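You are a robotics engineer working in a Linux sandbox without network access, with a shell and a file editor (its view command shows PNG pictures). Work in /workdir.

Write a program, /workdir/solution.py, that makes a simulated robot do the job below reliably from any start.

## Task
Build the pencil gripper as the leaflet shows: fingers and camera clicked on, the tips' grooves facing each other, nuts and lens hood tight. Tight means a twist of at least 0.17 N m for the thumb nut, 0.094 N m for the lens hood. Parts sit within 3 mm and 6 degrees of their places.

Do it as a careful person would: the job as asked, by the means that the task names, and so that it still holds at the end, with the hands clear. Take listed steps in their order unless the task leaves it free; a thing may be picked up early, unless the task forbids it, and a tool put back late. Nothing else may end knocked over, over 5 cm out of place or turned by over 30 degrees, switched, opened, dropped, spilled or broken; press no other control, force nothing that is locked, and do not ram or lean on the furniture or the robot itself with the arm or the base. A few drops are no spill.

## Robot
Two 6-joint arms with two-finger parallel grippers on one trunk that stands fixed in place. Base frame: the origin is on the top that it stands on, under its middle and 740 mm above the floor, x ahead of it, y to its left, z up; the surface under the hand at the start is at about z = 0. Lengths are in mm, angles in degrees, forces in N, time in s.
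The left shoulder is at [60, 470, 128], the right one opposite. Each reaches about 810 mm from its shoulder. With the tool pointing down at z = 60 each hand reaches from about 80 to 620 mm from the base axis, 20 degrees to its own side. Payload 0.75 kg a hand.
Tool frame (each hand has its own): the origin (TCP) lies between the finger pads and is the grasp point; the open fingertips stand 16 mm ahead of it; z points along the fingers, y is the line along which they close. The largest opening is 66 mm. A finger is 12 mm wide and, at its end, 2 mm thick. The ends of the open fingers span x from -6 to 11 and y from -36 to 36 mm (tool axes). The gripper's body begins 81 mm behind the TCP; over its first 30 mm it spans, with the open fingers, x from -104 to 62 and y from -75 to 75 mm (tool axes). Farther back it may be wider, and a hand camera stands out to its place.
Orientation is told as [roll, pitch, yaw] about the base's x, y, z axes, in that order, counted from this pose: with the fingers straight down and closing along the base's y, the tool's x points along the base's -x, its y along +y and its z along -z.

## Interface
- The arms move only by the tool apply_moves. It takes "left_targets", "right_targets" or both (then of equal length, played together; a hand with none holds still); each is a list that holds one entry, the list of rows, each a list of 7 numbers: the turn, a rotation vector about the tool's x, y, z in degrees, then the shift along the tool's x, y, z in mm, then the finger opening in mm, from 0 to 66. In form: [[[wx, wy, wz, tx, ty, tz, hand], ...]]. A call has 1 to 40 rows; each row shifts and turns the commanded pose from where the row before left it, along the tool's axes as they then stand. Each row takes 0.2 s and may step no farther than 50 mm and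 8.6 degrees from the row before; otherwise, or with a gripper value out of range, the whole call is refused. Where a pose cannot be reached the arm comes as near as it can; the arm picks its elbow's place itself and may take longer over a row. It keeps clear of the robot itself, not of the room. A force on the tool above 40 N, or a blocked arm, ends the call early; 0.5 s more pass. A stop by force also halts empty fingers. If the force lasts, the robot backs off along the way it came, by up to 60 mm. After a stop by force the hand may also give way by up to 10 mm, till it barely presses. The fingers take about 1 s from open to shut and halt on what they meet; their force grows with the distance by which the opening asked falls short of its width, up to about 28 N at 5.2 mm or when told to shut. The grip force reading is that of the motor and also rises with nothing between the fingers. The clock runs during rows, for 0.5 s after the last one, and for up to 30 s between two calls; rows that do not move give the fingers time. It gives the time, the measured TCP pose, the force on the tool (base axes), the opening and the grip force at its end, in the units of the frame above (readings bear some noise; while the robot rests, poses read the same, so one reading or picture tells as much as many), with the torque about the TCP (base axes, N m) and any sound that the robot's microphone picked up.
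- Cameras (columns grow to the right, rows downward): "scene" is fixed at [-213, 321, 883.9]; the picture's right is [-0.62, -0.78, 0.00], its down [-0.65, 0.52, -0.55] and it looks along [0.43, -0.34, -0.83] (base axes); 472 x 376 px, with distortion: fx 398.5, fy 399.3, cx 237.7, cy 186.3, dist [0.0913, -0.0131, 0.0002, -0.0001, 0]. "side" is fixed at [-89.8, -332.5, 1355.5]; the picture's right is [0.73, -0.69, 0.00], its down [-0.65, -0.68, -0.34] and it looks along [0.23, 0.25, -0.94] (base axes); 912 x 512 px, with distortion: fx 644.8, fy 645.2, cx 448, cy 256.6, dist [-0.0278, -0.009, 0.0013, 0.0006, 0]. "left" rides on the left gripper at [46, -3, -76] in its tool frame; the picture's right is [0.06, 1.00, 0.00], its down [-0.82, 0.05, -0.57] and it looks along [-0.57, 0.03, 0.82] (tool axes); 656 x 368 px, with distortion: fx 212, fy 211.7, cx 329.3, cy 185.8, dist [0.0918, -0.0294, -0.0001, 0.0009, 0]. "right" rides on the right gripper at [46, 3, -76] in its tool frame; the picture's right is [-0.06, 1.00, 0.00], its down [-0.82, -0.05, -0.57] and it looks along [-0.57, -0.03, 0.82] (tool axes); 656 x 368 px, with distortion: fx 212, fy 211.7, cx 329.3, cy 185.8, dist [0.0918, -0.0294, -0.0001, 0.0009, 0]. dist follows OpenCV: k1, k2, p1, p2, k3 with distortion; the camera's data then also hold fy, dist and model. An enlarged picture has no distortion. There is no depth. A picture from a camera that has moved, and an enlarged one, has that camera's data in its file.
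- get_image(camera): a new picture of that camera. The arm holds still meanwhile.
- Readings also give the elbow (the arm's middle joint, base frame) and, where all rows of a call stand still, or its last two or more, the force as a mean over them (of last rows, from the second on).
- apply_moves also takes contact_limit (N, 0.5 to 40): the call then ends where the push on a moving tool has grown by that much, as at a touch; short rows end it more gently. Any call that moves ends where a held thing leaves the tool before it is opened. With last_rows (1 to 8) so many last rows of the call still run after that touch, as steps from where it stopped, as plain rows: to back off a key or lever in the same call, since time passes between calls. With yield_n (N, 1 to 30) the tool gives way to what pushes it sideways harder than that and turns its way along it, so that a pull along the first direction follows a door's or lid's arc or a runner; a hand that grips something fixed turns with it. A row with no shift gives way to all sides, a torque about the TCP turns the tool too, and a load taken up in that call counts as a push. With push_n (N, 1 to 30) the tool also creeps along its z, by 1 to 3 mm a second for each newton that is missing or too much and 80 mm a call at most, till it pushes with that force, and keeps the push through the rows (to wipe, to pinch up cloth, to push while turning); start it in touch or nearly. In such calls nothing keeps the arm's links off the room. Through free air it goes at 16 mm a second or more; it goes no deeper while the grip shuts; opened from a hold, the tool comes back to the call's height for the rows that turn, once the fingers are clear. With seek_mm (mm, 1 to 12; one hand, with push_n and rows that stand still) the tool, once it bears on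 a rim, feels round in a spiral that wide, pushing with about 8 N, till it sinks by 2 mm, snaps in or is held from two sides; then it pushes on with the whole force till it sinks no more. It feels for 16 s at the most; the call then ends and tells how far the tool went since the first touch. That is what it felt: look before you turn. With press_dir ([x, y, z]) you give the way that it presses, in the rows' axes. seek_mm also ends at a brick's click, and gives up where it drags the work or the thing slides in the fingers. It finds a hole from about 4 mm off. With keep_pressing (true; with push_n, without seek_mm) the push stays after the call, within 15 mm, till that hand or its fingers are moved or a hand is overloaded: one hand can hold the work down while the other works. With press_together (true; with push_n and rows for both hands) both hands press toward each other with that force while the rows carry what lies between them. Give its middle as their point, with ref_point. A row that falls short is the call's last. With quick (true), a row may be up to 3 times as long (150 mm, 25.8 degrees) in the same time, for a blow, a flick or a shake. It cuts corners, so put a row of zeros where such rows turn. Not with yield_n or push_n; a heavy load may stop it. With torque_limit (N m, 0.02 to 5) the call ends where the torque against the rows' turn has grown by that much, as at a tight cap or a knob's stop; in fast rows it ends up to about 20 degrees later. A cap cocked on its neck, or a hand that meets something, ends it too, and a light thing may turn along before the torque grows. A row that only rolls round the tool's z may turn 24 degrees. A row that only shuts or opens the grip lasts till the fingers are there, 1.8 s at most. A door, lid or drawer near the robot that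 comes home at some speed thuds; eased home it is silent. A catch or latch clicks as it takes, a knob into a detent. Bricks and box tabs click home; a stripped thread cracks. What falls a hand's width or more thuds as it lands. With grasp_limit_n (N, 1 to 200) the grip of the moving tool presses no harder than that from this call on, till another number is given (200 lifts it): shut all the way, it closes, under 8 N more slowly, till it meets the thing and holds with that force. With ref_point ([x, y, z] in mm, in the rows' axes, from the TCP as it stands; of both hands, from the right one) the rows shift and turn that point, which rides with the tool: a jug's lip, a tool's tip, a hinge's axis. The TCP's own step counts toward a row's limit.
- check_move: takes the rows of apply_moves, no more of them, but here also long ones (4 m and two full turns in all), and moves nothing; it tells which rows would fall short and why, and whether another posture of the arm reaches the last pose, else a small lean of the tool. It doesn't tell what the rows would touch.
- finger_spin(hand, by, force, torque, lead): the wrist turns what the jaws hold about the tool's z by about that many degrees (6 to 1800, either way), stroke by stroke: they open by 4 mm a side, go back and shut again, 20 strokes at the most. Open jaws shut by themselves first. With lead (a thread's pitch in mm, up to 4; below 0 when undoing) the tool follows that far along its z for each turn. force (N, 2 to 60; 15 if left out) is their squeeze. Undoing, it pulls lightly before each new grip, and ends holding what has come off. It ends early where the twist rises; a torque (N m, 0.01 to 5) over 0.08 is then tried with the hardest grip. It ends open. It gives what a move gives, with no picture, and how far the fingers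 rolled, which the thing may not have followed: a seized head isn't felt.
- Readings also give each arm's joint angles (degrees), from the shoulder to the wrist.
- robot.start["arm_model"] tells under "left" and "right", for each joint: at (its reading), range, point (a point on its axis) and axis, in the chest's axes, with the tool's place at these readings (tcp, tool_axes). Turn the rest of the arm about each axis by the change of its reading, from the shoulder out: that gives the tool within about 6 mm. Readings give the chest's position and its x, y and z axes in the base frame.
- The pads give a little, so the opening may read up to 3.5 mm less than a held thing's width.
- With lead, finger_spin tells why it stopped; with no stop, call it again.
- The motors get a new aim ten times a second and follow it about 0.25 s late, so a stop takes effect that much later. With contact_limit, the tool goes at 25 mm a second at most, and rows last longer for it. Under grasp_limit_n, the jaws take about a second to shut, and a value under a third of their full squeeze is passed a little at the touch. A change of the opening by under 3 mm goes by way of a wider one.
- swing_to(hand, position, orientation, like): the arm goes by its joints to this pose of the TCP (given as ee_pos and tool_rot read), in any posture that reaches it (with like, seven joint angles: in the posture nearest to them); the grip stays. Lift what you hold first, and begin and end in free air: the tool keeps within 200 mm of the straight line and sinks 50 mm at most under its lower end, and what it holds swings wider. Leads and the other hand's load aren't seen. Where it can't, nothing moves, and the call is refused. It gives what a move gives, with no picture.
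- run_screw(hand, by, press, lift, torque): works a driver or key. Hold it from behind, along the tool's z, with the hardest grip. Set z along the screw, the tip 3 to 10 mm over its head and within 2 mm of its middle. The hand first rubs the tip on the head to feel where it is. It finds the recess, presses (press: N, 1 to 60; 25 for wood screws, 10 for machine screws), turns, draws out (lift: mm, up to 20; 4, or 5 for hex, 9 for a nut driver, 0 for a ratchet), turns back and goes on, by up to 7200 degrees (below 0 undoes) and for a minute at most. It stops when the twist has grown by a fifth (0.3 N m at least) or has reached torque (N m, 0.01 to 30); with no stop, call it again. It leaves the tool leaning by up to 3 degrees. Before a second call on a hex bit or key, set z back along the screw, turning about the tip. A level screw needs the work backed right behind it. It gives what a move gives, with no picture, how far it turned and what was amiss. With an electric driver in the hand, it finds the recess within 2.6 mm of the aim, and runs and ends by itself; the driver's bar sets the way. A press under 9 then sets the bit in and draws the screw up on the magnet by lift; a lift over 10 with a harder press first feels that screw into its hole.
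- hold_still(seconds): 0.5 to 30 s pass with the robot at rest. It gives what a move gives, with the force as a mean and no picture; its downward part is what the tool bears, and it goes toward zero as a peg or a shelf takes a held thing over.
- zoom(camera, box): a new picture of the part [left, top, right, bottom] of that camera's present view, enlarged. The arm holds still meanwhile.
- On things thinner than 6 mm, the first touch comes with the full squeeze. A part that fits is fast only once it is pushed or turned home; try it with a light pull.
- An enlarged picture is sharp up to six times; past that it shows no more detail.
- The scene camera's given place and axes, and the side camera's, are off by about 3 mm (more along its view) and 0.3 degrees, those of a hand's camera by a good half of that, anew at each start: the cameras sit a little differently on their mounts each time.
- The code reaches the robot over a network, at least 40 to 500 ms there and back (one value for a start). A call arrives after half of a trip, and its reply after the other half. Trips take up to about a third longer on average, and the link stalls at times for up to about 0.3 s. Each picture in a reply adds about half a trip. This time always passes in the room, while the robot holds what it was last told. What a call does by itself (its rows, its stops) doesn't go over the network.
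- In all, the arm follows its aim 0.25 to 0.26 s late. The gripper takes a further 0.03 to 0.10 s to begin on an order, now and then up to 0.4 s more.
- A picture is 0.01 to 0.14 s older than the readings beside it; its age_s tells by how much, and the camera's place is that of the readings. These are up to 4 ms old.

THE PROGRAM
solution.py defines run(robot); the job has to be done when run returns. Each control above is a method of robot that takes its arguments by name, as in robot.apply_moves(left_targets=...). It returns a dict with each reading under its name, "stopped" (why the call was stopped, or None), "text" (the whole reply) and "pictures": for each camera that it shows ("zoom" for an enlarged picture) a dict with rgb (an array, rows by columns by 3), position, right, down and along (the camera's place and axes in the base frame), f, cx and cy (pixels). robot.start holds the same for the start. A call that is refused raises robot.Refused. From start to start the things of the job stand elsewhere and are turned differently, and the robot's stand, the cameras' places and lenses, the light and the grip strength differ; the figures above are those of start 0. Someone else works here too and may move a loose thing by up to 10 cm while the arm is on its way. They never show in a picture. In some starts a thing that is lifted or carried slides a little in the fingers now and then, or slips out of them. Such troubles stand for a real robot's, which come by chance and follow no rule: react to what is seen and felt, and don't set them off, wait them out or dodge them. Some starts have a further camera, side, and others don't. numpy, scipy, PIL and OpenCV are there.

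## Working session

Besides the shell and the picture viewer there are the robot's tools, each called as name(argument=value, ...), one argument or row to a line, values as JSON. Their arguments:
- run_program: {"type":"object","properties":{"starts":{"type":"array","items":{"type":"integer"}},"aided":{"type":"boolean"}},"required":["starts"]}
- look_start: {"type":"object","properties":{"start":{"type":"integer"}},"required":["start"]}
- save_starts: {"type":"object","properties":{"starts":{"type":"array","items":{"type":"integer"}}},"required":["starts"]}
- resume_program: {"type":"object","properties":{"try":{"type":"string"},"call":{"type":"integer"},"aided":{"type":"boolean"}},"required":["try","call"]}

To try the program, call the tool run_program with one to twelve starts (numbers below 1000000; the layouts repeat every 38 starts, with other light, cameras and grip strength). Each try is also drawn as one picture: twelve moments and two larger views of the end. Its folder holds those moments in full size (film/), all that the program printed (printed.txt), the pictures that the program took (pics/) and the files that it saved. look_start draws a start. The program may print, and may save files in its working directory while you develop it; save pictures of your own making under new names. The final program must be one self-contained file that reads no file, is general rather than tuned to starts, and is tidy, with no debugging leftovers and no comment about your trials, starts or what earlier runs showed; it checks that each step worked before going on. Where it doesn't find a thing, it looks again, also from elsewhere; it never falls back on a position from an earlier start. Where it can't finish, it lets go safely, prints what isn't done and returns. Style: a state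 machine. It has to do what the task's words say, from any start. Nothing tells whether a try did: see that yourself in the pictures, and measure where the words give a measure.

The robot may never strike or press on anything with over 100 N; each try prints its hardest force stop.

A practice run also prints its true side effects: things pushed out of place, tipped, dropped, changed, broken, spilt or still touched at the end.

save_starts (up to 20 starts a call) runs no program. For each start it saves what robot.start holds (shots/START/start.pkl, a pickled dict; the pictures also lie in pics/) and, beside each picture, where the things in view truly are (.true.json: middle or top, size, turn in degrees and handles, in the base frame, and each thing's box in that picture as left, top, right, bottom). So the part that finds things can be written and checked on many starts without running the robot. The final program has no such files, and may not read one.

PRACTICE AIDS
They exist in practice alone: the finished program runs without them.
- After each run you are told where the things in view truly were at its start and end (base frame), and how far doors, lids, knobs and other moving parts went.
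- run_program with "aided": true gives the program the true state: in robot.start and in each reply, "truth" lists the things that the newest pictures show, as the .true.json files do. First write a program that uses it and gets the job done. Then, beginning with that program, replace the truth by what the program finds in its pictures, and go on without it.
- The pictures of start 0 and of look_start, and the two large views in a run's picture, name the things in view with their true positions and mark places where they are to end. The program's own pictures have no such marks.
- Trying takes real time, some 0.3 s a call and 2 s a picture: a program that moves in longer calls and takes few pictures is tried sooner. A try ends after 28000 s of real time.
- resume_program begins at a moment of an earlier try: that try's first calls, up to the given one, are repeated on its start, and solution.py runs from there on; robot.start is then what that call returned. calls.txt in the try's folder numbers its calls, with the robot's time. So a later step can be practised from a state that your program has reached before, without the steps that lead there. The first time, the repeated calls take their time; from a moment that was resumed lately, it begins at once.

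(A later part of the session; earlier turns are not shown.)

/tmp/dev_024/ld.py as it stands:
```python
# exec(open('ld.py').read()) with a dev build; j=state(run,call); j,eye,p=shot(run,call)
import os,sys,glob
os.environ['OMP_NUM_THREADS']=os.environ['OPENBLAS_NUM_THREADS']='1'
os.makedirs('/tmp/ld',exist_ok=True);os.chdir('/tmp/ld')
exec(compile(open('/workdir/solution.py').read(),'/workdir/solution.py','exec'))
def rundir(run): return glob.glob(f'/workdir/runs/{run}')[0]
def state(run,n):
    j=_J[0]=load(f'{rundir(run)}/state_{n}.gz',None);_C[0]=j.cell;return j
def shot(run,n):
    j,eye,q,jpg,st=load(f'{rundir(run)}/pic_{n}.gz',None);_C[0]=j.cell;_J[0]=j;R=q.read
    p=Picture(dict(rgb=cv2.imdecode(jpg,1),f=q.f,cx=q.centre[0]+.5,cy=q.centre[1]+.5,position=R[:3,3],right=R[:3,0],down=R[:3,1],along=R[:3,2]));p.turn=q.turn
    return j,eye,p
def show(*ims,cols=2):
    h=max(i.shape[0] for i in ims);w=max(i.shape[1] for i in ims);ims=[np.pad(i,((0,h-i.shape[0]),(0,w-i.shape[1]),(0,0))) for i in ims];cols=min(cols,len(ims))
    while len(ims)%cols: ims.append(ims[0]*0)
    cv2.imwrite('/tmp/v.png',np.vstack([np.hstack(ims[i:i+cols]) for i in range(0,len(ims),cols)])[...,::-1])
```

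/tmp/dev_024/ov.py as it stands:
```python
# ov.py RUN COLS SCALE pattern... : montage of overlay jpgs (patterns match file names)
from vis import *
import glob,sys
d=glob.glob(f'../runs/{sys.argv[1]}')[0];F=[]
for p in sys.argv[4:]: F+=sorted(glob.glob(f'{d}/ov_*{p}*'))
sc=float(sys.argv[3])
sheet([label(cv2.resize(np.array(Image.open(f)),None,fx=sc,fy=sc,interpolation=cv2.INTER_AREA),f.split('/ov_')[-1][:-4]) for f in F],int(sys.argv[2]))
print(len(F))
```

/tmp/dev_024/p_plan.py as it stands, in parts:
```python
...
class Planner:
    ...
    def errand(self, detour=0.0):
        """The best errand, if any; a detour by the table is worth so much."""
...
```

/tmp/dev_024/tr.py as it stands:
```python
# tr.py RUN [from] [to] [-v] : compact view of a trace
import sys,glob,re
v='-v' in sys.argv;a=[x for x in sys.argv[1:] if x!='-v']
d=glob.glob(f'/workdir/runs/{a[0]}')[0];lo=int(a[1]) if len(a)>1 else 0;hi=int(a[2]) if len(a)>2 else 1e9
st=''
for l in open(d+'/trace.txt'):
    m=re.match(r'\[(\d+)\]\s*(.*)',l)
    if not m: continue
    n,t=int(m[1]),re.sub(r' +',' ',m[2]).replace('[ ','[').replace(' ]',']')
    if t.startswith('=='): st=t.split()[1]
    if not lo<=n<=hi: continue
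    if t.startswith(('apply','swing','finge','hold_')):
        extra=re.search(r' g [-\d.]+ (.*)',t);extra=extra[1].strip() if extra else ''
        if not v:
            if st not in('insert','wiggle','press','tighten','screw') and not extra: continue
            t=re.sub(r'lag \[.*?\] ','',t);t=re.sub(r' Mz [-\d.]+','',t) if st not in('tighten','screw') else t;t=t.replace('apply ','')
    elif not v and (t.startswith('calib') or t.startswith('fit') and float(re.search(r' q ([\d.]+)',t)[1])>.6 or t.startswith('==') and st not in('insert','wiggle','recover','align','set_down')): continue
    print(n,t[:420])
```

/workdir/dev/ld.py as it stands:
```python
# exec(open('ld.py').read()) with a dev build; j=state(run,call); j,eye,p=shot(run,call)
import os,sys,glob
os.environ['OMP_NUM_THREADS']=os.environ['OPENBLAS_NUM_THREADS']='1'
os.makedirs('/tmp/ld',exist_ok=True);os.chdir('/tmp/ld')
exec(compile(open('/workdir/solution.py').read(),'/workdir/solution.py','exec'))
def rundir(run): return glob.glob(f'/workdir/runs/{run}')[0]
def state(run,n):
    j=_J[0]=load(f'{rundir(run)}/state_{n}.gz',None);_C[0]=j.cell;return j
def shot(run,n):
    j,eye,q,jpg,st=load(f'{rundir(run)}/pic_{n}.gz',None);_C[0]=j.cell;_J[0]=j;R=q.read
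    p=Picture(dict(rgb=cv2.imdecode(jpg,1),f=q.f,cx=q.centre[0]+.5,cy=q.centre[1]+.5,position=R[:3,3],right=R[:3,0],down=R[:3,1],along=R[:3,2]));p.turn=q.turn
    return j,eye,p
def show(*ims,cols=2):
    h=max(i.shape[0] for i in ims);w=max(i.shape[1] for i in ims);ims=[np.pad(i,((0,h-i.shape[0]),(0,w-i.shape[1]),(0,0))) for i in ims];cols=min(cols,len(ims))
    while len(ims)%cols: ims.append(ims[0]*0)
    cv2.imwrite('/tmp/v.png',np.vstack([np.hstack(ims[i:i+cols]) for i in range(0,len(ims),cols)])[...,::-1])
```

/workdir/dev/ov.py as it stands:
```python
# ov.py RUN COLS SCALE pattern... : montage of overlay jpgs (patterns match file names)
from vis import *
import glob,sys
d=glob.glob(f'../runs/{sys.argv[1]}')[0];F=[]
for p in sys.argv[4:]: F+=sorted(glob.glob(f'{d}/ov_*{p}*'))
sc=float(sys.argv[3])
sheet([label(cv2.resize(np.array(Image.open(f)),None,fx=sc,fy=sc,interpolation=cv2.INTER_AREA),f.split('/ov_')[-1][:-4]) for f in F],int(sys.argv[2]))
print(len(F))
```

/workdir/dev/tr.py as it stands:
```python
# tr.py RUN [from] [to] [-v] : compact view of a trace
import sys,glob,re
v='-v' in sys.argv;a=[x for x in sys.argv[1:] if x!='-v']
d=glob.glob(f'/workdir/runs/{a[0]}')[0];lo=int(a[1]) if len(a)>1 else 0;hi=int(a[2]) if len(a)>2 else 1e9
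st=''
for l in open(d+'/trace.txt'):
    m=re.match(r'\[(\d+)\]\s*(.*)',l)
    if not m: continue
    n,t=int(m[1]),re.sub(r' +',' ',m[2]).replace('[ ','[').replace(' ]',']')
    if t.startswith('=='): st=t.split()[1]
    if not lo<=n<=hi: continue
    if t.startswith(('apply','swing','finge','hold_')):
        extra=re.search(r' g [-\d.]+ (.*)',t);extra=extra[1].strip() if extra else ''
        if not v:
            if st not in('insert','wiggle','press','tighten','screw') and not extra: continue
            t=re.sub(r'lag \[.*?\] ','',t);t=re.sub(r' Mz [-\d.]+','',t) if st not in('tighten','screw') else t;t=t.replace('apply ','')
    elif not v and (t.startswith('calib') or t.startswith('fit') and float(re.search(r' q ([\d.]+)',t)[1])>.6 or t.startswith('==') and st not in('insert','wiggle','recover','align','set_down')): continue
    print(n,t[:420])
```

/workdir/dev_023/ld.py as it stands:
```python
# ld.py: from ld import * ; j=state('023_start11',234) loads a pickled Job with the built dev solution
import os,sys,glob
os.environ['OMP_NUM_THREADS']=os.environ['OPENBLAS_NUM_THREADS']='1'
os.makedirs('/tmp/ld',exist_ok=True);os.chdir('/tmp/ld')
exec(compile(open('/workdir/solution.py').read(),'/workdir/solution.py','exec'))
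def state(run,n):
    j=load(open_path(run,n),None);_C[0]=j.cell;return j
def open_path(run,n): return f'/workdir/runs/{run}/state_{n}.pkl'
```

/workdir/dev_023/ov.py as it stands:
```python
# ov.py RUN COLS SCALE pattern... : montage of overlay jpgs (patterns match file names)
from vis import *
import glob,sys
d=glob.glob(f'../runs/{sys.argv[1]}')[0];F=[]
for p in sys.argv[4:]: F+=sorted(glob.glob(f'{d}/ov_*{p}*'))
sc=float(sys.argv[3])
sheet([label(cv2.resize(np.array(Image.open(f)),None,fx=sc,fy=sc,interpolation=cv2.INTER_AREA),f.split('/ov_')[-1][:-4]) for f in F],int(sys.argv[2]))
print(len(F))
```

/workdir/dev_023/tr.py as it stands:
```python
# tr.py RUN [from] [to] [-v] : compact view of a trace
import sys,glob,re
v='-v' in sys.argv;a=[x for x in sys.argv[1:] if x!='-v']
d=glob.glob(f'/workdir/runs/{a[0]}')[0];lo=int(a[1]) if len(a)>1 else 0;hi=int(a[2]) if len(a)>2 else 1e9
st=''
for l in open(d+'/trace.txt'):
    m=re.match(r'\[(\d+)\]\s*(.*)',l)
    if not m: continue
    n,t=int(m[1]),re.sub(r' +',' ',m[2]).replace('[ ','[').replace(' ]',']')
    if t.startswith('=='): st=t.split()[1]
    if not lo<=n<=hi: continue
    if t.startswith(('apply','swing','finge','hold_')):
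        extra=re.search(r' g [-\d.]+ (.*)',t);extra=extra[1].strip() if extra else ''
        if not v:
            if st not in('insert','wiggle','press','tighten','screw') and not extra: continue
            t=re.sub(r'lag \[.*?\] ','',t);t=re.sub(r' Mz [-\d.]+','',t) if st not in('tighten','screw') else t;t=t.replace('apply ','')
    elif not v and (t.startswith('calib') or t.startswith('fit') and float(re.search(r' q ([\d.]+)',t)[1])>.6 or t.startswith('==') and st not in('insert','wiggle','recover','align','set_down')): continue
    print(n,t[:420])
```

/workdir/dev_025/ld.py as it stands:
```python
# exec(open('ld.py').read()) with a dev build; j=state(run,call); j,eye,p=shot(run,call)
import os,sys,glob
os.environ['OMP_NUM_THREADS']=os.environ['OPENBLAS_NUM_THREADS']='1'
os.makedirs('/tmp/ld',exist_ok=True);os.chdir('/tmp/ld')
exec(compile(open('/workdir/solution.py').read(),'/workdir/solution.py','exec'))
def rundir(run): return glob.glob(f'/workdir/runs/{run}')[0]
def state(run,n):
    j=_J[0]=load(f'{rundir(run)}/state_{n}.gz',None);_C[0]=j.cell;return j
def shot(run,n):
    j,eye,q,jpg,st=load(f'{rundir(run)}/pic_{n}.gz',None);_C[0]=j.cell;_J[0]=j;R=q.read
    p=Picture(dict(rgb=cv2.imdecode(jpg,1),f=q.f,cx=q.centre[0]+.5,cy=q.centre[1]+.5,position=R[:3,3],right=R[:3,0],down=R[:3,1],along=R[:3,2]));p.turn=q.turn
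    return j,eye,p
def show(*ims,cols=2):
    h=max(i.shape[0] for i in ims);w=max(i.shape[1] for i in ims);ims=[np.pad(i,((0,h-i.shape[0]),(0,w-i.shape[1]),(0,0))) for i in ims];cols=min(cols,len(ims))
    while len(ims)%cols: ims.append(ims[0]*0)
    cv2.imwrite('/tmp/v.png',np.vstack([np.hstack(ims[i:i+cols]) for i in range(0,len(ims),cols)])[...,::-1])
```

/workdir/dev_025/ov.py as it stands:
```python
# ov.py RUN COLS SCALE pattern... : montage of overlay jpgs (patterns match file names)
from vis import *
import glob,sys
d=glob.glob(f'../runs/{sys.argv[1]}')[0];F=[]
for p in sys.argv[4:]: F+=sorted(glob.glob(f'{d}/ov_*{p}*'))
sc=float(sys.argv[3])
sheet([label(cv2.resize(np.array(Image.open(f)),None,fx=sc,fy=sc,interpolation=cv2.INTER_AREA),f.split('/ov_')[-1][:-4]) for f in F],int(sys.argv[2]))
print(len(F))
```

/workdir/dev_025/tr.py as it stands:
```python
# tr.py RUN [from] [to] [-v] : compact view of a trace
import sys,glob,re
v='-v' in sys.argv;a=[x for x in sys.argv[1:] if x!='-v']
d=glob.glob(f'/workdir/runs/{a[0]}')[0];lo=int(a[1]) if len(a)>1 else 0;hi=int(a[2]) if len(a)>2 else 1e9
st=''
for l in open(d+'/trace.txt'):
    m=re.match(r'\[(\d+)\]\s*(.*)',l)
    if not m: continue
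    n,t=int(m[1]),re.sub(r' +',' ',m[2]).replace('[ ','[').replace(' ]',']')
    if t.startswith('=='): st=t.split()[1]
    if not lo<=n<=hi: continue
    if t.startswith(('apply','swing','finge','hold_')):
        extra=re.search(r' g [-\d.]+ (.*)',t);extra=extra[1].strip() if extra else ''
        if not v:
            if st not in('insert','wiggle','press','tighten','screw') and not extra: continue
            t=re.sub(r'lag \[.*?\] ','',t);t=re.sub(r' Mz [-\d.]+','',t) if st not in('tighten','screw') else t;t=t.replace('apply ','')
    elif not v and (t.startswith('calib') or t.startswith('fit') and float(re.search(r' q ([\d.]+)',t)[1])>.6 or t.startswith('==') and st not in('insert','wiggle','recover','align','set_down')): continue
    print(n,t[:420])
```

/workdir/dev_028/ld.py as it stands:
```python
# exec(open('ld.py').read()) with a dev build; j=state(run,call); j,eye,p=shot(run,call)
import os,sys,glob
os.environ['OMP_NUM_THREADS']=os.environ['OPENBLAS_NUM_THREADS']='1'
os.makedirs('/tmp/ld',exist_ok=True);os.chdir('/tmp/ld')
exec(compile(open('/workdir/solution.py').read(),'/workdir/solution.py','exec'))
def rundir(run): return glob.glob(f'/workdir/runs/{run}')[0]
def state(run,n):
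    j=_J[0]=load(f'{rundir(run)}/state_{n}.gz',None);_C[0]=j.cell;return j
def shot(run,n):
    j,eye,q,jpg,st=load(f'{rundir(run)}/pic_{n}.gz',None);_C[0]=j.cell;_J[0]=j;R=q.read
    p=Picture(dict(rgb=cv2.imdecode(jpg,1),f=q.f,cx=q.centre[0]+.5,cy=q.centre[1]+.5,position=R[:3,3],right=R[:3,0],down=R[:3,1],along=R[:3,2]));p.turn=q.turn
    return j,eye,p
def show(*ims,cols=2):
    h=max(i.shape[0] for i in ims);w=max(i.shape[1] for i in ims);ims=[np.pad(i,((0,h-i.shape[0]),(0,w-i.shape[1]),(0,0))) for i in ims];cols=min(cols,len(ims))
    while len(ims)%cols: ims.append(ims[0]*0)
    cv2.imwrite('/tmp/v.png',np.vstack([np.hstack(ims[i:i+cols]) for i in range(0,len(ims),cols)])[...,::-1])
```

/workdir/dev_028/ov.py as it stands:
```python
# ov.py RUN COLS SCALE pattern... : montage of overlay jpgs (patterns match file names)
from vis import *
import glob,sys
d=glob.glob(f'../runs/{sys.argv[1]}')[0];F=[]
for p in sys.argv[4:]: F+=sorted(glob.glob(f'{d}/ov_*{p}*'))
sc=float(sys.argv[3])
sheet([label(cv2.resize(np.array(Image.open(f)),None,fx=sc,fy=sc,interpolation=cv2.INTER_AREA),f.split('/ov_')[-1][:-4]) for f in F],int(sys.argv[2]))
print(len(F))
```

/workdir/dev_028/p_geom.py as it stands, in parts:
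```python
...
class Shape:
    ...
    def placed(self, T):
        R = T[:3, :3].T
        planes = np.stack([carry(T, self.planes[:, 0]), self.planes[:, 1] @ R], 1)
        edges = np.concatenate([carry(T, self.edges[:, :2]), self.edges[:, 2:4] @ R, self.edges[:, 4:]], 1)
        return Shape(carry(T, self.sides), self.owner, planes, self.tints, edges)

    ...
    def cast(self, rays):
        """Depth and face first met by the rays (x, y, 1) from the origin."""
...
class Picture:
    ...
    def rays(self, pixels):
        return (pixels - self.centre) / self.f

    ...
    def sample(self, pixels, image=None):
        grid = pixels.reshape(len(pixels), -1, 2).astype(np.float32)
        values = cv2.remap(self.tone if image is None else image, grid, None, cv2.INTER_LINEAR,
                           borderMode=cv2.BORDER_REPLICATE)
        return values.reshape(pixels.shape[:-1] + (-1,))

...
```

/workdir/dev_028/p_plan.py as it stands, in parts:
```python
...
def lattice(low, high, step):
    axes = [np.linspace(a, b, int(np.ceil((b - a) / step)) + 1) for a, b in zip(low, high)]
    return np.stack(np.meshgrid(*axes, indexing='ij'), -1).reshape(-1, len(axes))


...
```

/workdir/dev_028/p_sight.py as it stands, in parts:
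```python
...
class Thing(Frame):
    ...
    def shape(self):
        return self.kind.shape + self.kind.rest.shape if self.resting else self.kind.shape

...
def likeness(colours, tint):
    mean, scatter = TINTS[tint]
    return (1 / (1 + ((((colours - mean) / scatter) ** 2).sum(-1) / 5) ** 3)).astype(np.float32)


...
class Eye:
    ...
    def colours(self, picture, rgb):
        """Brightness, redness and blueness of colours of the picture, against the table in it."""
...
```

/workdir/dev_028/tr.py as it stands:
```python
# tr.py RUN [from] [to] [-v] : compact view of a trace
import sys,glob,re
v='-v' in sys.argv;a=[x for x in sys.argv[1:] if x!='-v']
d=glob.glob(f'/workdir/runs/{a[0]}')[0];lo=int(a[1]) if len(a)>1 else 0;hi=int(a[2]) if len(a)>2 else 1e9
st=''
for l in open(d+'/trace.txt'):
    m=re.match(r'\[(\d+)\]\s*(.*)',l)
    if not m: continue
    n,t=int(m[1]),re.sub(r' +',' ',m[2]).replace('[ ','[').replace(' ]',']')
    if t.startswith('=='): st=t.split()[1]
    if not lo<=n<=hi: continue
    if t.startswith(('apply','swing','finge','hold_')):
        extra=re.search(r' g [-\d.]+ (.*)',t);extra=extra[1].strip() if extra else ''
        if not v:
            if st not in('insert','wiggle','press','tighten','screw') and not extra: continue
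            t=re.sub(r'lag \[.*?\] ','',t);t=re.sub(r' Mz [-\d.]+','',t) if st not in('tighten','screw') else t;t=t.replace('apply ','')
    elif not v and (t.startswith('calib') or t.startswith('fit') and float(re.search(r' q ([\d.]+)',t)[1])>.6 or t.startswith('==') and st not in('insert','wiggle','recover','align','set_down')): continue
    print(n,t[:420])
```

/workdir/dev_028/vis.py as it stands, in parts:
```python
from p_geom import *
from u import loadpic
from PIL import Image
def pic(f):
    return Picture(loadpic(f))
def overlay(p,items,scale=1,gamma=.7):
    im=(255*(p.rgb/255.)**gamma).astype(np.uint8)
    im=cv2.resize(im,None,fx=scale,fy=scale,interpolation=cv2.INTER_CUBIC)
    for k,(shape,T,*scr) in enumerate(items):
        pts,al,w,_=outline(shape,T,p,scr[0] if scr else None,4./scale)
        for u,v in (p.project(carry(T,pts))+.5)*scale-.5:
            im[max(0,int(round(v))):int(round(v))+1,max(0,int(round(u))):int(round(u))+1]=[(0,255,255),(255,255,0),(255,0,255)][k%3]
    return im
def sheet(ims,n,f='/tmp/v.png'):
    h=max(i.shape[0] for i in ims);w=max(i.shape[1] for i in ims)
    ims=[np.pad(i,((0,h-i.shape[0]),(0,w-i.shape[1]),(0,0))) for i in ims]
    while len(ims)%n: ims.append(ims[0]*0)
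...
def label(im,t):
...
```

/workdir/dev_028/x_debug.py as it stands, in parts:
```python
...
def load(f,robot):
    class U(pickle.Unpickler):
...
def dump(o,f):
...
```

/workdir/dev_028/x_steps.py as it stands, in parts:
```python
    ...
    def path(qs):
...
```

```bash
cd /workdir/dev; python tr.py 028_start34 691 1005 | grep -v -E '^[0-9]+ [lr] [0-9]+ \[.*\] h .* g [0-9.]+ $|wiggle' | cut -c1-190
```

```text
691 proof 0.74
691 MOUNTED gripper finger [-0.7 -0.35 0.05 -0.02 0.08 -0.43] base [327.16 -1.46 -0.] -90.22
691 plan left grooved tip [400. 191. 0.] tilt 0 cost 1.5 lean 8 w 18.3 open 32.3 26.3 yaw 168 
698 LOOSE fit grooved tip [-1.55 -0.56 8.05 -1.56 -1.25 2.04]
698 SIGHTED grooved tip lay 1 [398. 194. 6.] up [-1. 0.03 -0.01] score 0.56 q 0.63
701 LOOSE fit grooved tip [5.45 3.97 -10.89 -0.33 4.16 -1.81]
701 SIGHTED grooved tip lay 1 [408. 189. 7.] up [-1. -0.02 -0.] score 0.64 q 0.66
704 LOOSE fit grooved tip [-5.66 -9.19 1.99 -4.09 9.57 -0.25]
705 plan left grooved tip [393. 183. 9.] tilt 81 cost 11.2 lean 90 w 18.3 open 32.3 32.3 yaw -7 RELAY [228. 8. 7.]
715 == recover 14 cpu 146 the grip on the grooved tip is not as wide as it should be
723 SIGHTED grooved tip lay 1 [402. 163. 9.] up [-1. -0.03 0.07] score 0.52 q 0.62
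723 guesses 3s [([404.0, 169.0, 2.0], 0.79), ([403.0, 178.0, 34.0], 0.34)]
726 SIGHTED grooved tip lay None [403. 170. 12.] up [-0.13 0.02 -0.99] score 0.70 q 0.80
729 SIGHTED grooved tip lay None [402. 156. 17.] up [-0.69 -0.05 -0.72] score 0.52 q 0.73
729 things [('tip', 245, -376, 0.76), ('tip', 403, 171, 0.73)]
729 plan left grooved tip [403. 172. 27.] tilt 6 cost 16.0 lean 40 w 18.3 open 32.3 32.3 yaw 81 RELAY [190. -10. 7.]
733 plan left grooved tip [404. 172. 26.] tilt 7 cost 15.6 lean 40 w 18.3 open 32.3 32.3 yaw 81 RELAY [190. -10. 7.]
740 plan left grooved tip [405. 175. 47.] tilt 27 cost 100.0 lean 20 w 18.3 open None None yaw 81 
743 l 11 [165.8 2.2 45.4] F [2.3 -3.7 2.9] h 45.3 w 18.2 g 23.1 {'contact_limit': 9} stopped in row 6 (left hand): the force on the tool changed by as much as was asked; the commanded pose n
752 guesses 2s [([178.0, -4.0, -2.0], 0.65)]
755 SIGHTED grooved tip lay None [174. 3. 9.] up [-0.18 0.06 0.98] score 0.55 q 0.61
755 things [('tip', 245, -376, 0.76), ('tip', 171, 3, 0.55)]
755 plan left grooved tip [172. 4. -5.] tilt 11 cost 1.2 lean 8 w 18.3 open 32.3 26.3 yaw 180 
759 LOOSE fit grooved tip [-7.3 -1.62 0.13 -3.67 16.48 -1.03]
760 plan left grooved tip [165. 2. -4.] tilt 27 cost 1.5 lean 24 w 18.3 open 32.3 26.3 yaw 180 
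771 LOOSE fit grooved tip [-2.67 0.18 -1.9 -0.68 4.46 0.]
774 LOOSE fit grooved tip [2.29 0.02 0.27 0.3 -4.74 -0.05]
774 fit left gripper finger q 0.00 n 0 f 212 moved [0. 0. 0. 0. 0. 0.] 
774 == align 14 cpu 190
776 fit left slotted cover q 0.57 n 942 f 765 moved [-0.2 -0.16 -1.11 -0.01 0.08 0.03] 
778 fit left slotted cover q 0.56 n 948 f 764 moved [-0.03 -0.03 -0.76 0.1 0.07 0.01] 
779 == insert 14 cpu 191
779 part vs seat [-0.29 0.36 13.14 0.17 0.86 -0.32] in hand [-0.1 0.38 -1.01 0.58 -0.82 0.09]
789 == recover 14 cpu 191 the grooved tip does not go in
799 == align 14 cpu 193
808 fit left slotted cover q 0.58 n 738 f 763 moved [-0.14 -0.17 -0.53 0.02 0.04 -0.09] 
809 == insert 14 cpu 194
809 part vs seat [0.65 0.18 11.74 -0.15 1.03 -0.07] in hand [-0.04 0.4 -0.96 0.59 -0.87 0.05]
818 == recover 14 cpu 194 the grooved tip does not go in
828 == align 14 cpu 196
830 fit left slotted cover q 0.54 n 756 f 762 moved [-0.16 -0.1 -0.29 0.02 0.11 -0.17] 
832 fit left slotted cover q 0.56 n 780 f 762 moved [0.02 -0.12 -0.44 -0.04 0.08 -0.02] 
833 == insert 14 cpu 197
833 part vs seat [0.09 0.33 12.81 -0.22 1.04 0.08] in hand [-0.14 0.39 -0.91 0.58 -0.44 0.03]
841 == recover 14 cpu 197 the grooved tip does not go in
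844 plan left grooved tip [327. 8. 155.] tilt 1 cost 5.5 lean 24 w 18.3 open None 32.3 yaw 90 RELAY [165. 0. 0.]
847 == set_down 14 cpu 199
857 fit right base q 0.55 n 192 f 1020 moved [-0.12 0.26 0.04 -0.02 0.06 0.] 
857 proof 0.58
857 fit right ball bearing q 0.58 n 660 f 1020 moved [-0.02 -0.06 -0.82 -0.25 0.02 -0.15] 
857 plan left grooved tip [164. -3. 0.] tilt 0 cost 1.8 lean 8 w 18.3 open 32.3 26.3 yaw -120 
862 LOOSE fit grooved tip [-14.74 -1.21 -5.68 -2.49 -0.32 0.15]
862 SIGHTED grooved tip lay 1 [171. 8. 8.] up [-1. 0.02 -0.04] score 0.58 q 0.62
868 == recover 14 cpu 207 the grooved tip is not where it was
878 SIGHTED grooved tip lay 1 [168. -3. 6.] up [-0.99 -0.13 -0.08] score 0.52 q 0.68
878 guesses 1s [([171.0, 13.0, 26.0], 0.53)]
881 SIGHTED grooved tip lay 2 [166. -1. 8.] up [1. -0.06 -0.] score 0.50 q 0.53
884 fit left grooved tip q 0.60 n 913 f 766 moved [12.75 -1.64 0.13 -0.29 -1.51 -0.35] score 0.40
884 SIGHTED grooved tip lay None [172. 9. 14.] up [-0.48 0.06 -0.88] score 0.50 q 0.68
884 things [('tip', 245, -376, 0.76), ('tip', 174, 15, 0.5)]
884 plan right grooved tip [175. 15. 27.] tilt 29 cost 15.5 lean 70 w 18.3 open 32.3 32.3 yaw -116 RELAY [190. 10. 7.]
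890 LOOSE fit grooved tip [1.21 0.2 1.88 1.83 14.9 0.1]
891 plan right grooved tip [175. 15. 26.] tilt 14 cost 15.7 lean 60 w 18.3 open 32.3 32.3 yaw -118 RELAY [190. 10. 7.]
898 plan right grooved tip [171. 10. 43.] tilt 12 cost 100.0 lean 33 w 18.3 open None None yaw -119 
902 r 11 [164. -0.5 32.3] F [0. 2.2 9.5] h 27.6 w 18.1 g 23.0 {'contact_limit': 9}
912 guesses 2s [([192.0, -5.0, 0.0], 0.63)]
915 SIGHTED grooved tip lay None [189. 0. 11.] up [-0.19 0.06 0.98] score 0.52 q 0.60
915 things [('tip', 245, -376, 0.76), ('tip', 185, 1, 0.52)]
915 plan left grooved tip [186. 1. -4.] tilt 11 cost 1.6 lean 16 w 18.3 open 32.3 26.3 yaw 0 
918 == recover 14 cpu 240 the grooved tip is not where it was
926 guesses 2s [([173.0, -5.0, 3.0], 0.63)]
929 SIGHTED grooved tip lay None [169. -1. 14.] up [-0.39 -0.01 -0.92] score 0.65 q 0.70
929 things [('tip', 245, -376, 0.76), ('tip', 175, 0, 0.65)]
929 plan right grooved tip [175. -1. 27.] tilt 23 cost 15.8 lean 50 w 18.3 open 32.3 32.3 yaw 0 RELAY [172. -13. 7.]
934 LOOSE fit grooved tip [5.74 -0.18 2.76 -0.48 -21.57 2.6]
934 fit right grooved tip q 0.59 n 739 f 543 moved [5.74 -0.18 2.76 -0.48 -21.57 2.6] 
935 plan right grooved tip [180. -0. 23.] tilt 44 cost 14.2 lean 70 w 18.3 open 32.3 32.3 yaw -1 RELAY [158. 13. 7.]
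942 fit right grooved tip q 0.55 n 775 f 549 moved [1.14 -0.04 -1.22 0.67 0.56 0.35] 
945 fit right grooved tip q 0.48 n 785 f 551 moved [-0.02 -0.11 0.16 -0.62 1.8 0.29] 
945 == set_down 14 cpu 266
950 plan right grooved tip [245. -376. -0.] tilt 0 cost 2.2 lean 16 w 18.3 open 32.3 26.3 yaw -80 
955 plan right grooved tip [245. -376. -0.] tilt 0 cost 1.7 lean 16 w 18.3 open 32.3 26.3 yaw -80 
968 == align 14 cpu 274
975 == insert 14 cpu 274
975 part vs seat [-0.21 -0.14 9.86 -0.4 -0.9 -0.04] in hand [0.35 0. -1.09 -0.04 -0.58 0.01]
976 part vs seat [-0.12 -0.26 0.57 -0.09 -0.33 0.05] in hand [0.35 0. -1.09 -0.04 -0.58 0.01]
977 part vs seat [-1.32 -0.07 -0.52 0.16 0.38 -0.01] in hand [0.35 0. -1.09 -0.04 -0.58 0.01]
979 part vs seat [-1.32 0.27 -0.33 0.99 1.09 -0.48] in hand [0.35 0. -1.09 -0.04 -0.58 0.01]
985 proof 0.71
985 MOUNTED grooved tip [0.61 0.13 0.02 0.11 -0.14 -0.3] base [326.86 -1.19 -0.01] -90.20
985 plan right grooved tip [162. 12. 7.] tilt 90 cost 8.1 lean 40 w 18.3 open 32.3 26.3 yaw 120 
988 SIGHTED grooved tip lay 1 [166. 4. 9.] up [-1. -0.01 -0.03] score 0.47 q 0.58
995 plan left grooved tip [173. -7. 9.] tilt 90 cost 8.4 lean 45 w 18.3 open 32.3 32.3 yaw 119 RELAY [215. 0. 0.]
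1000 == recover 15 cpu 287 the grip on the grooved tip is not as wide as it should be
```

```bash
cd /workdir/dev; python ov.py 028_start34 4 0.5 '069*tip*' '070*tip*' '071*tip*' '072*tip*' '073*tip*' '074*tip*' '075*tip*' '086*tip*' '087*tip*' '088*tip*' '089*tip*'; python - <<'E'
import json
d=json.load(open(f'/workdir/shots/34/pics/000_side.true.json'))
print([(t['name'],t['centre'],t['yaw']) for t in d['things']])
E
grep -m1 things ../runs/028_start34/trace.txt
```

```text
15
[('gripper motor', [465.0, 43.0, 28.0], -156.0), ('driver board', [457.0, 224.0, 18.0], -108.0), ('light ring', [157.0, 194.0, 4.0], 105.0), ('motor shell', [335.0, 194.0, 12.0], -90.0), ('jaw guide', [468.0, 337.0, 8.0], 151.0), ('pinion', [236.0, -324.0, 5.0], 168.0), ('slotted cover', [272.0, 342.0, 15.0], -58.0), ('ball bearing', [286.0, -153.0, 5.0], -100.0), ('toothed jaw', [124.0, -138.0, 17.0], 137.0), ('grooved tip', [486.0, -326.0, 15.0], 150.0), ('toothed jaw', [395.0, -286.0, 17.0], -96.0), ('grooved tip', [240.0, -375.0, 15.0], 100.0), ('camera post', [395.0, 192.0, 25.0], 79.0), ('thumb nut', [406.0, -185.0, 12.0], -174.0), ('gripper finger', [190.0, -86.0, 26.0], -170.0), ('thumb nut', [397.0, 98.0, 12.0], -57.0)]
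[60]    things [('base', 326, -1, 0.85), ('shell', 342, 193, 0.85), ('cover', 279, 342, 0.75), ('nut', 403, 96, 0.93), ('tip', 399, 191, 0.76), ('guide', 475, 336, 0.91), ('board', 464, 223, 0.91), ('motor', 472, 41, 0.83), ('hood', 436, -95, 0.94), ('ring', 163, 193, 0.87), ('camera', 254, -218, 0.84), ('jaw', 400, -288, 0.77), ('tip', 244, -377, 0.76), ('finger', 344, -166, 0.69), ('bearing', 291, -155, 0.6), ('nut', 412, -187, 0.71), ('pinion', 240, -326, 0.85), ('jaw', 129, -139, 0.92), ('finger', 195, -86, 0.77)]
```

View /tmp/v.png

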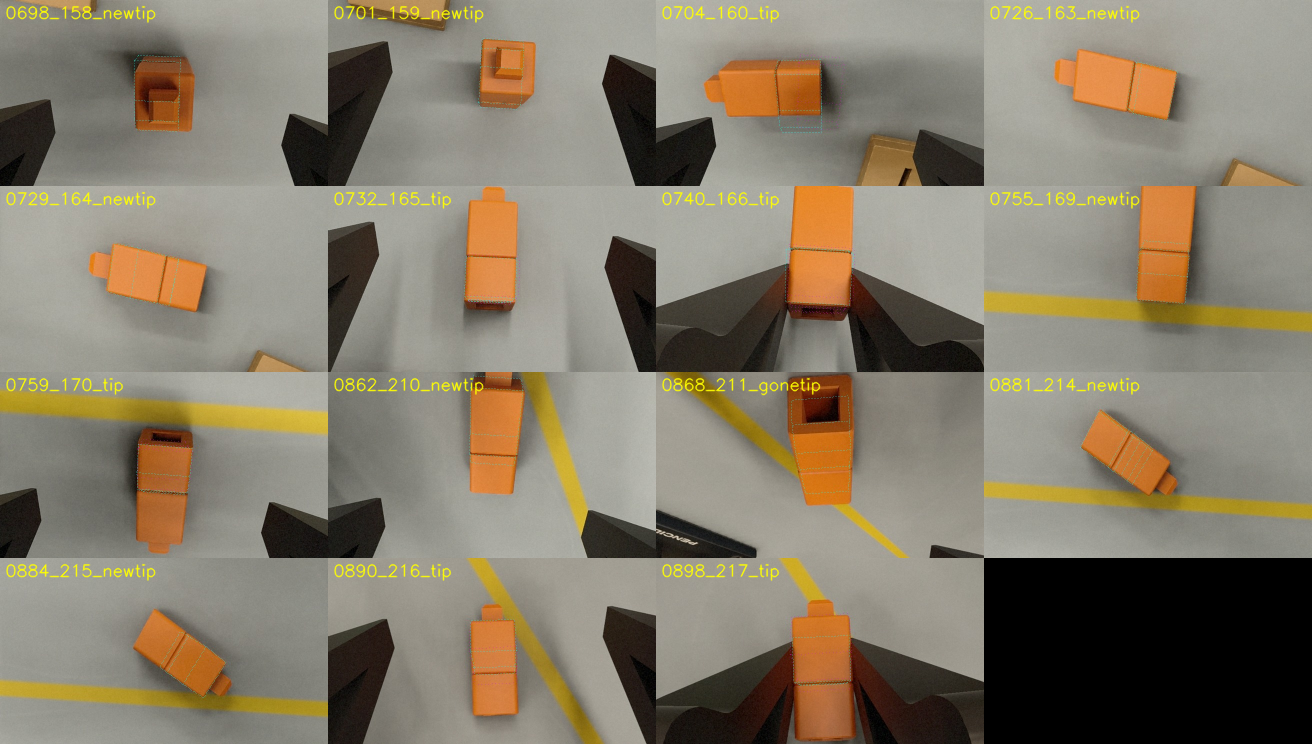

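```bash
cd /workdir/dev; export OMP_NUM_THREADS=1; cat > /tmp/col.py <<'E'
exec(open('/workdir/dev/ld.py').read())
import re
out={}
for d in sorted(glob.glob('/workdir/runs/028_*'))+sorted(glob.glob('/workdir/runs/025_*')):
    run=os.path.basename(d)
    if run=='028_start34': continue
    st='';got=[]
    for l in open(d+'/trace.txt'):
        m=re.match(r'\[(\d+)\]\s*(.*)',l)
        if not m: continue
        if m[2].startswith('=='): st=m[2].split()[1]
        f=re.match(r'fit (\w+) (grooved tip|camera post|thumb nut|pinion) q ([\d.]+) n.*\] $',m[2])
        if f and st=='approach' and float(f[3])>.68 and os.path.exists(f'{d}/pic_{m[1]}.gz'): got.append((int(m[1]),f[2]))
    for n,name in got:
        try: j,eye,p=shot(run,n)
        except Exception as x: continue
        part=j.errand.part
        if part.kind.name!=name: continue
        fit=eye.fit(p,part);seen=part.shape().placed(fit.T)
        px=lattice((0,0),p.size-1,4);depth,face=seen.cast(p.rays(px));px=px[face>=0]
        c=eye.colours(p,p.sample(px[None],p.rgb).reshape(-1,3))
        out.setdefault(name,[]).append((run,eye.name,c,p.table,p.sample(px[None],p.rgb).reshape(-1,3)))
pickle.dump(out,open('/tmp/col.pkl','wb'))
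for name,L in out.items():
    print(name)
    if name in('grooved tip','camera post'):
      for run,side,c,t,rgb in L: print(' ',run,side[0],np.median(c,0),np.percentile(c[:,1],[10,90]),np.percentile(c[:,2],[10,90]),t,np.median(rgb,0),'red %.2f orange %.2f'%(likeness(c,'red').mean(),likeness(c,'orange').mean()))
E
python /tmp/col.py
```

```text
pinion
thumb nut
grooved tip
  028_start17 r [-0.79  1.96 -1.07] [1.79 2.14] [-1.17 -0.98] [108.  108.  100.5] [114.  15.  10.] red 0.88 orange 0.03
  028_start25 l [-0.67  1.84 -1.03] [1.68 2.09] [-1.15 -0.93] [97. 96. 92.] [114.  17.  12.] red 0.91 orange 0.05
  028_start25 r [-0.77  1.86 -1.03] [1.73 1.93] [-1.09 -0.96] [123. 122. 115.] [124.  20.  12.] red 0.96 orange 0.04
  028_start29 r [-0.65  1.79 -1.03] [1.62 1.93] [-1.09 -0.92] [138. 131. 117.] [163.  27.  15.] red 0.95 orange 0.07
  028_start29 r [-0.62  1.79 -1.02] [1.69 2.04] [-1.09 -0.9 ] [128. 120. 105.] [154.  25.  14.] red 0.93 orange 0.05
  028_start30 r [-0.94  1.89 -1.05] [1.74 2.16] [-1.15 -0.92] [123. 120. 111.] [114.  13.   9.] red 0.87 orange 0.03
  028_start30 r [-0.64  1.82 -1.04] [1.67 2.14] [-1.15 -0.94] [115. 112. 103.] [137.  22.  13.] red 0.90 orange 0.05
  028_start31 r [-0.92  2.01 -1.09] [1.81 2.13] [-1.15 -0.95] [109. 106.  97.] [103.  11.   7.] red 0.85 orange 0.02
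  028_start31 r [-0.58  1.95 -1.07] [1.82 2.04] [-1.13 -0.94] [95. 92. 84.] [126.  16.   9.] red 0.91 orange 0.03
  028_start32 r [-0.79  1.85 -1.04] [1.73 1.99] [-1.12 -0.99] [118. 110. 103.] [122.  18.  10.] red 0.95 orange 0.05
  028_start32 r [-0.5   1.78 -1.01] [1.59 2.08] [-1.12 -0.89] [111. 103.  95.] [151.  25.  15.] red 0.94 orange 0.07
  028_start33 l [-0.77  2.   -1.1 ] [1.87 2.1 ] [-1.15 -0.99] [97. 89. 75.] [104.  11.   6.] red 0.88 orange 0.03
  028_start33 l [-1.55  1.93 -1.01] [1.62 2.05] [-1.13 -0.81] [93. 85. 71.] [43.  3.  2.] red 0.83 orange 0.03
  028_start35 l [-0.96  1.9  -1.05] [1.41 2.13] [-1.16 -0.72] [95. 90. 83.] [74.5 11.   6. ] red 0.81 orange 0.03
  028_start35 r [-0.65  1.86 -1.04] [1.76 1.94] [-1.09 -0.97] [121. 114. 101.] [147.  21.  12.] red 0.96 orange 0.04
  028_start36 r [-0.67  1.82 -1.03] [1.58 2.03] [-1.1  -0.88] [116. 114. 110.] [135.  22.  14.] red 0.94 orange 0.07
  028_start36 r [-0.63  1.75 -0.99] [1.63 1.99] [-1.1  -0.91] [132. 131. 126.] [154.  28.  19.] red 0.96 orange 0.07
  028_start36 r [-0.7   1.88 -1.06] [1.79 1.97] [-1.09 -0.99] [110. 108. 104.] [126.  19.  12.] red 0.94 orange 0.04
  028_start37 r [-0.6   1.85 -1.06] [1.66 1.95] [-1.11 -0.93] [111.  96.  87.] [142.  19.  11.] red 0.94 orange 0.06
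  028_start37 r [-0.56  1.85 -1.05] [1.76 1.9 ] [-1.09 -0.98] [114.  99.  89.] [150.  21.  11.] red 0.96 orange 0.04
  025_start19 r [-0.96  2.01 -1.06] [1.84 2.12] [-1.13 -0.95] [97. 95. 86.] [85.  9.  6.] red 0.87 orange 0.02
  025_start19 r [-0.47  1.8  -1.02] [1.66 1.89] [-1.08 -0.93] [106. 104.  95.] [149.  26.  15.] red 0.95 orange 0.05
  025_start20 r [-0.71  1.8  -1.03] [1.68 1.98] [-1.11 -0.96] [129. 123. 116.] [144.  23.  14.] red 0.95 orange 0.06
  025_start20 r [-0.43  1.59 -0.92] [1.52 1.7 ] [-0.99 -0.85] [134. 127. 119.] [191.  37.  24.] red 0.98 orange 0.20
  025_start21 r [-0.54  1.64 -0.95] [1.35 1.73] [-0.99 -0.78] [145. 140. 135.] [182.  39.  27.] red 0.98 orange 0.18
  025_start21 r [-0.59  1.68 -0.96] [1.51 1.88] [-1.07 -0.82] [146. 141. 135.] [176.  34.  23.] red 0.97 orange 0.13
  025_start22 l [-0.59  1.82 -1.03] [1.71 1.9 ] [-1.08 -0.94] [115. 111. 106.] [145.  23.  14.] red 0.96 orange 0.05
  025_start22 l [-0.65  1.92 -1.09] [1.74 2.17] [-1.16 -0.92] [89. 85. 81.] [97. 15.  8.] red 0.87 orange 0.03
  025_start23 l [-1.14  1.9  -1.07] [1.52 2.18] [-1.15 -0.82] [96. 93. 89.] [73.  6.  4.] red 0.80 orange 0.03
  025_start23 l [-0.75  2.02 -1.07] [1.45 2.09] [-1.12 -0.78] [97. 93. 89.] [110.  11.   8.] red 0.85 orange 0.02
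  025_start24 l [-1.08  2.03 -1.07] [1.69 2.22] [-1.19 -0.87] [92. 90. 85.] [75.  6.  4.] red 0.78 orange 0.02
  025_start27 l [-1.46  1.91 -1.04] [1.35 2.1 ] [-1.14 -0.68] [94. 89. 78.] [49.  4.  3.] red 0.77 orange 0.03
  025_start27 r [-0.53  1.88 -1.03] [1.73 2.  ] [-1.12 -0.96] [94. 90. 81.] [131.  18.  10.] red 0.95 orange 0.04
  025_start28 r [-0.64  1.82 -1.04] [1.7  1.94] [-1.13 -0.97] [114. 107. 100.] [137.  22.  13.] red 0.97 orange 0.07
  025_start28 r [-0.51  1.65 -0.95] [1.57 1.71] [-0.99 -0.9 ] [125.  117.5 110. ] [162.  32.  21.] red 0.99 orange 0.16
  025_start28 l [-0.93  1.94 -1.06] [1.7  2.15] [-1.16 -0.95] [136. 131. 124.] [123.  16.  10.] red 0.86 orange 0.03
  025_start28 l [-0.52  1.69 -0.97] [1.59 2.  ] [-1.13 -0.91] [128. 123. 118.] [166.  32.  22.] red 0.94 orange 0.12
  025_start28 l [-1.34  1.91 -1.05] [1.53 2.19] [-1.15 -0.76] [108.  103.5  98. ] [66.  6.  5.] red 0.77 orange 0.02
  025_start28 l [-1.18  1.92 -1.07] [0.4  2.16] [-1.2  -0.71] [140. 134. 128.] [100.  11.   8.] red 0.59 orange 0.04
  025_start28 l [-0.8   1.83 -1.03] [1.63 2.17] [-1.16 -0.87] [105. 101.  96.] [113.  13.   9.] red 0.86 orange 0.04
camera post
  028_start17 r [-0.36  1.17 -1.21] [0.99 1.4 ] [-1.31 -0.98] [88. 88. 82.] [123.  49.   8.] red 0.74 orange 0.87
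  028_start25 r [-0.35  1.05 -1.19] [0.86 1.18] [-1.29 -0.91] [133. 131. 125.] [179.  78.  14.] red 0.67 orange 0.91
  028_start25 l [-0.8   1.09 -1.13] [0.93 1.33] [-1.27 -0.93] [120. 117. 113.] [104.  40.  10.] red 0.78 orange 0.86
  028_start29 r [-0.8   1.27 -1.13] [0.91 1.51] [-1.22 -0.73] [107. 101.  89.] [98. 30.  6.] red 0.84 orange 0.69
  028_start30 r [-0.52  1.15 -1.2 ] [0.93 1.36] [-1.3  -0.96] [121. 118. 108.] [142.  56.   9.] red 0.76 orange 0.88
  028_start31 r [-0.99  1.39 -1.12] [1.11 1.59] [-1.25 -0.87] [91. 88. 81.] [69. 19.  4.] red 0.87 orange 0.56
  028_start32 r [-0.44  1.06 -1.12] [0.87 1.36] [-1.28 -0.88] [126.  118.  109.5] [153.   62.5  15. ] red 0.75 orange 0.86
  028_start33 l [-1.14  1.2  -1.04] [0.97 1.6 ] [-1.18 -0.79] [94. 85. 71.] [62. 15.  4.] red 0.85 orange 0.57
  028_start35 r [-0.41  1.1  -1.22] [0.97 1.3 ] [-1.3  -1.01] [118. 112.  99.] [156.  62.   9.] red 0.69 orange 0.91
  028_start35 l [-0.76  1.18 -1.18] [0.99 1.62] [-1.29 -0.9 ] [93. 88. 81.] [88. 28.  6.] red 0.78 orange 0.75
  028_start36 r [-0.31  1.08 -1.22] [0.91 1.23] [-1.32 -0.97] [120. 119. 114.] [171.  74.  12.] red 0.66 orange 0.93
  028_start37 r [-0.51  1.2  -1.21] [1.04 1.43] [-1.29 -1.  ] [99. 86. 76.] [118.  38.   6.] red 0.77 orange 0.86
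  025_start19 r [-0.92  1.25 -1.17] [1.05 1.54] [-1.29 -0.95] [102. 100.  91.] [84. 27.  6.] red 0.83 orange 0.76
  025_start20 r [-0.29  0.97 -1.14] [0.74 1.19] [-1.24 -0.84] [151. 144. 136.] [213.  95.  21.] red 0.65 orange 0.87
  025_start21 r [-0.98  1.1  -1.1 ] [0.95 1.47] [-1.27 -0.92] [151.5 146.  138. ] [109.  41.  11.] red 0.80 orange 0.80
  025_start22 r [-0.4   1.04 -1.14] [0.92 1.19] [-1.26 -0.97] [121. 117. 113.] [156.5  65.   16. ] red 0.75 orange 0.94
  025_start22 l [-0.83  1.21 -1.17] [1.03 1.43] [-1.27 -1.  ] [98. 94. 89.] [85. 27.  6.] red 0.82 orange 0.83
  025_start23 r [-0.33  1.09 -1.18] [0.89 1.32] [-1.3  -0.92] [116. 109. 104.] [159.  65.  13.] red 0.72 orange 0.90
  025_start23 l [-1.32  1.28 -1.06] [1.   1.53] [-1.22 -0.78] [111. 107. 104.] [61. 16.  5.] red 0.82 orange 0.52
  025_start24 r [-0.46  1.13 -1.21] [0.94 1.35] [-1.3  -0.96] [117. 105.  94.] [144.  54.   8.] red 0.74 orange 0.88
  025_start24 l [-1.13  1.3  -1.1 ] [1.05 1.55] [-1.22 -0.89] [108. 106. 101.] [69. 21.  6.] red 0.87 orange 0.63
  025_start27 l [-0.56  1.2  -1.25] [1.06 1.41] [-1.34 -1.09] [108. 102.  90.] [126.  46.   5.] red 0.71 orange 0.85
  025_start28 l [-0.51  1.18 -1.08] [0.95 1.48] [-1.25 -0.92] [87. 83. 78.] [98. 36.  7.] red 0.80 orange 0.80
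```

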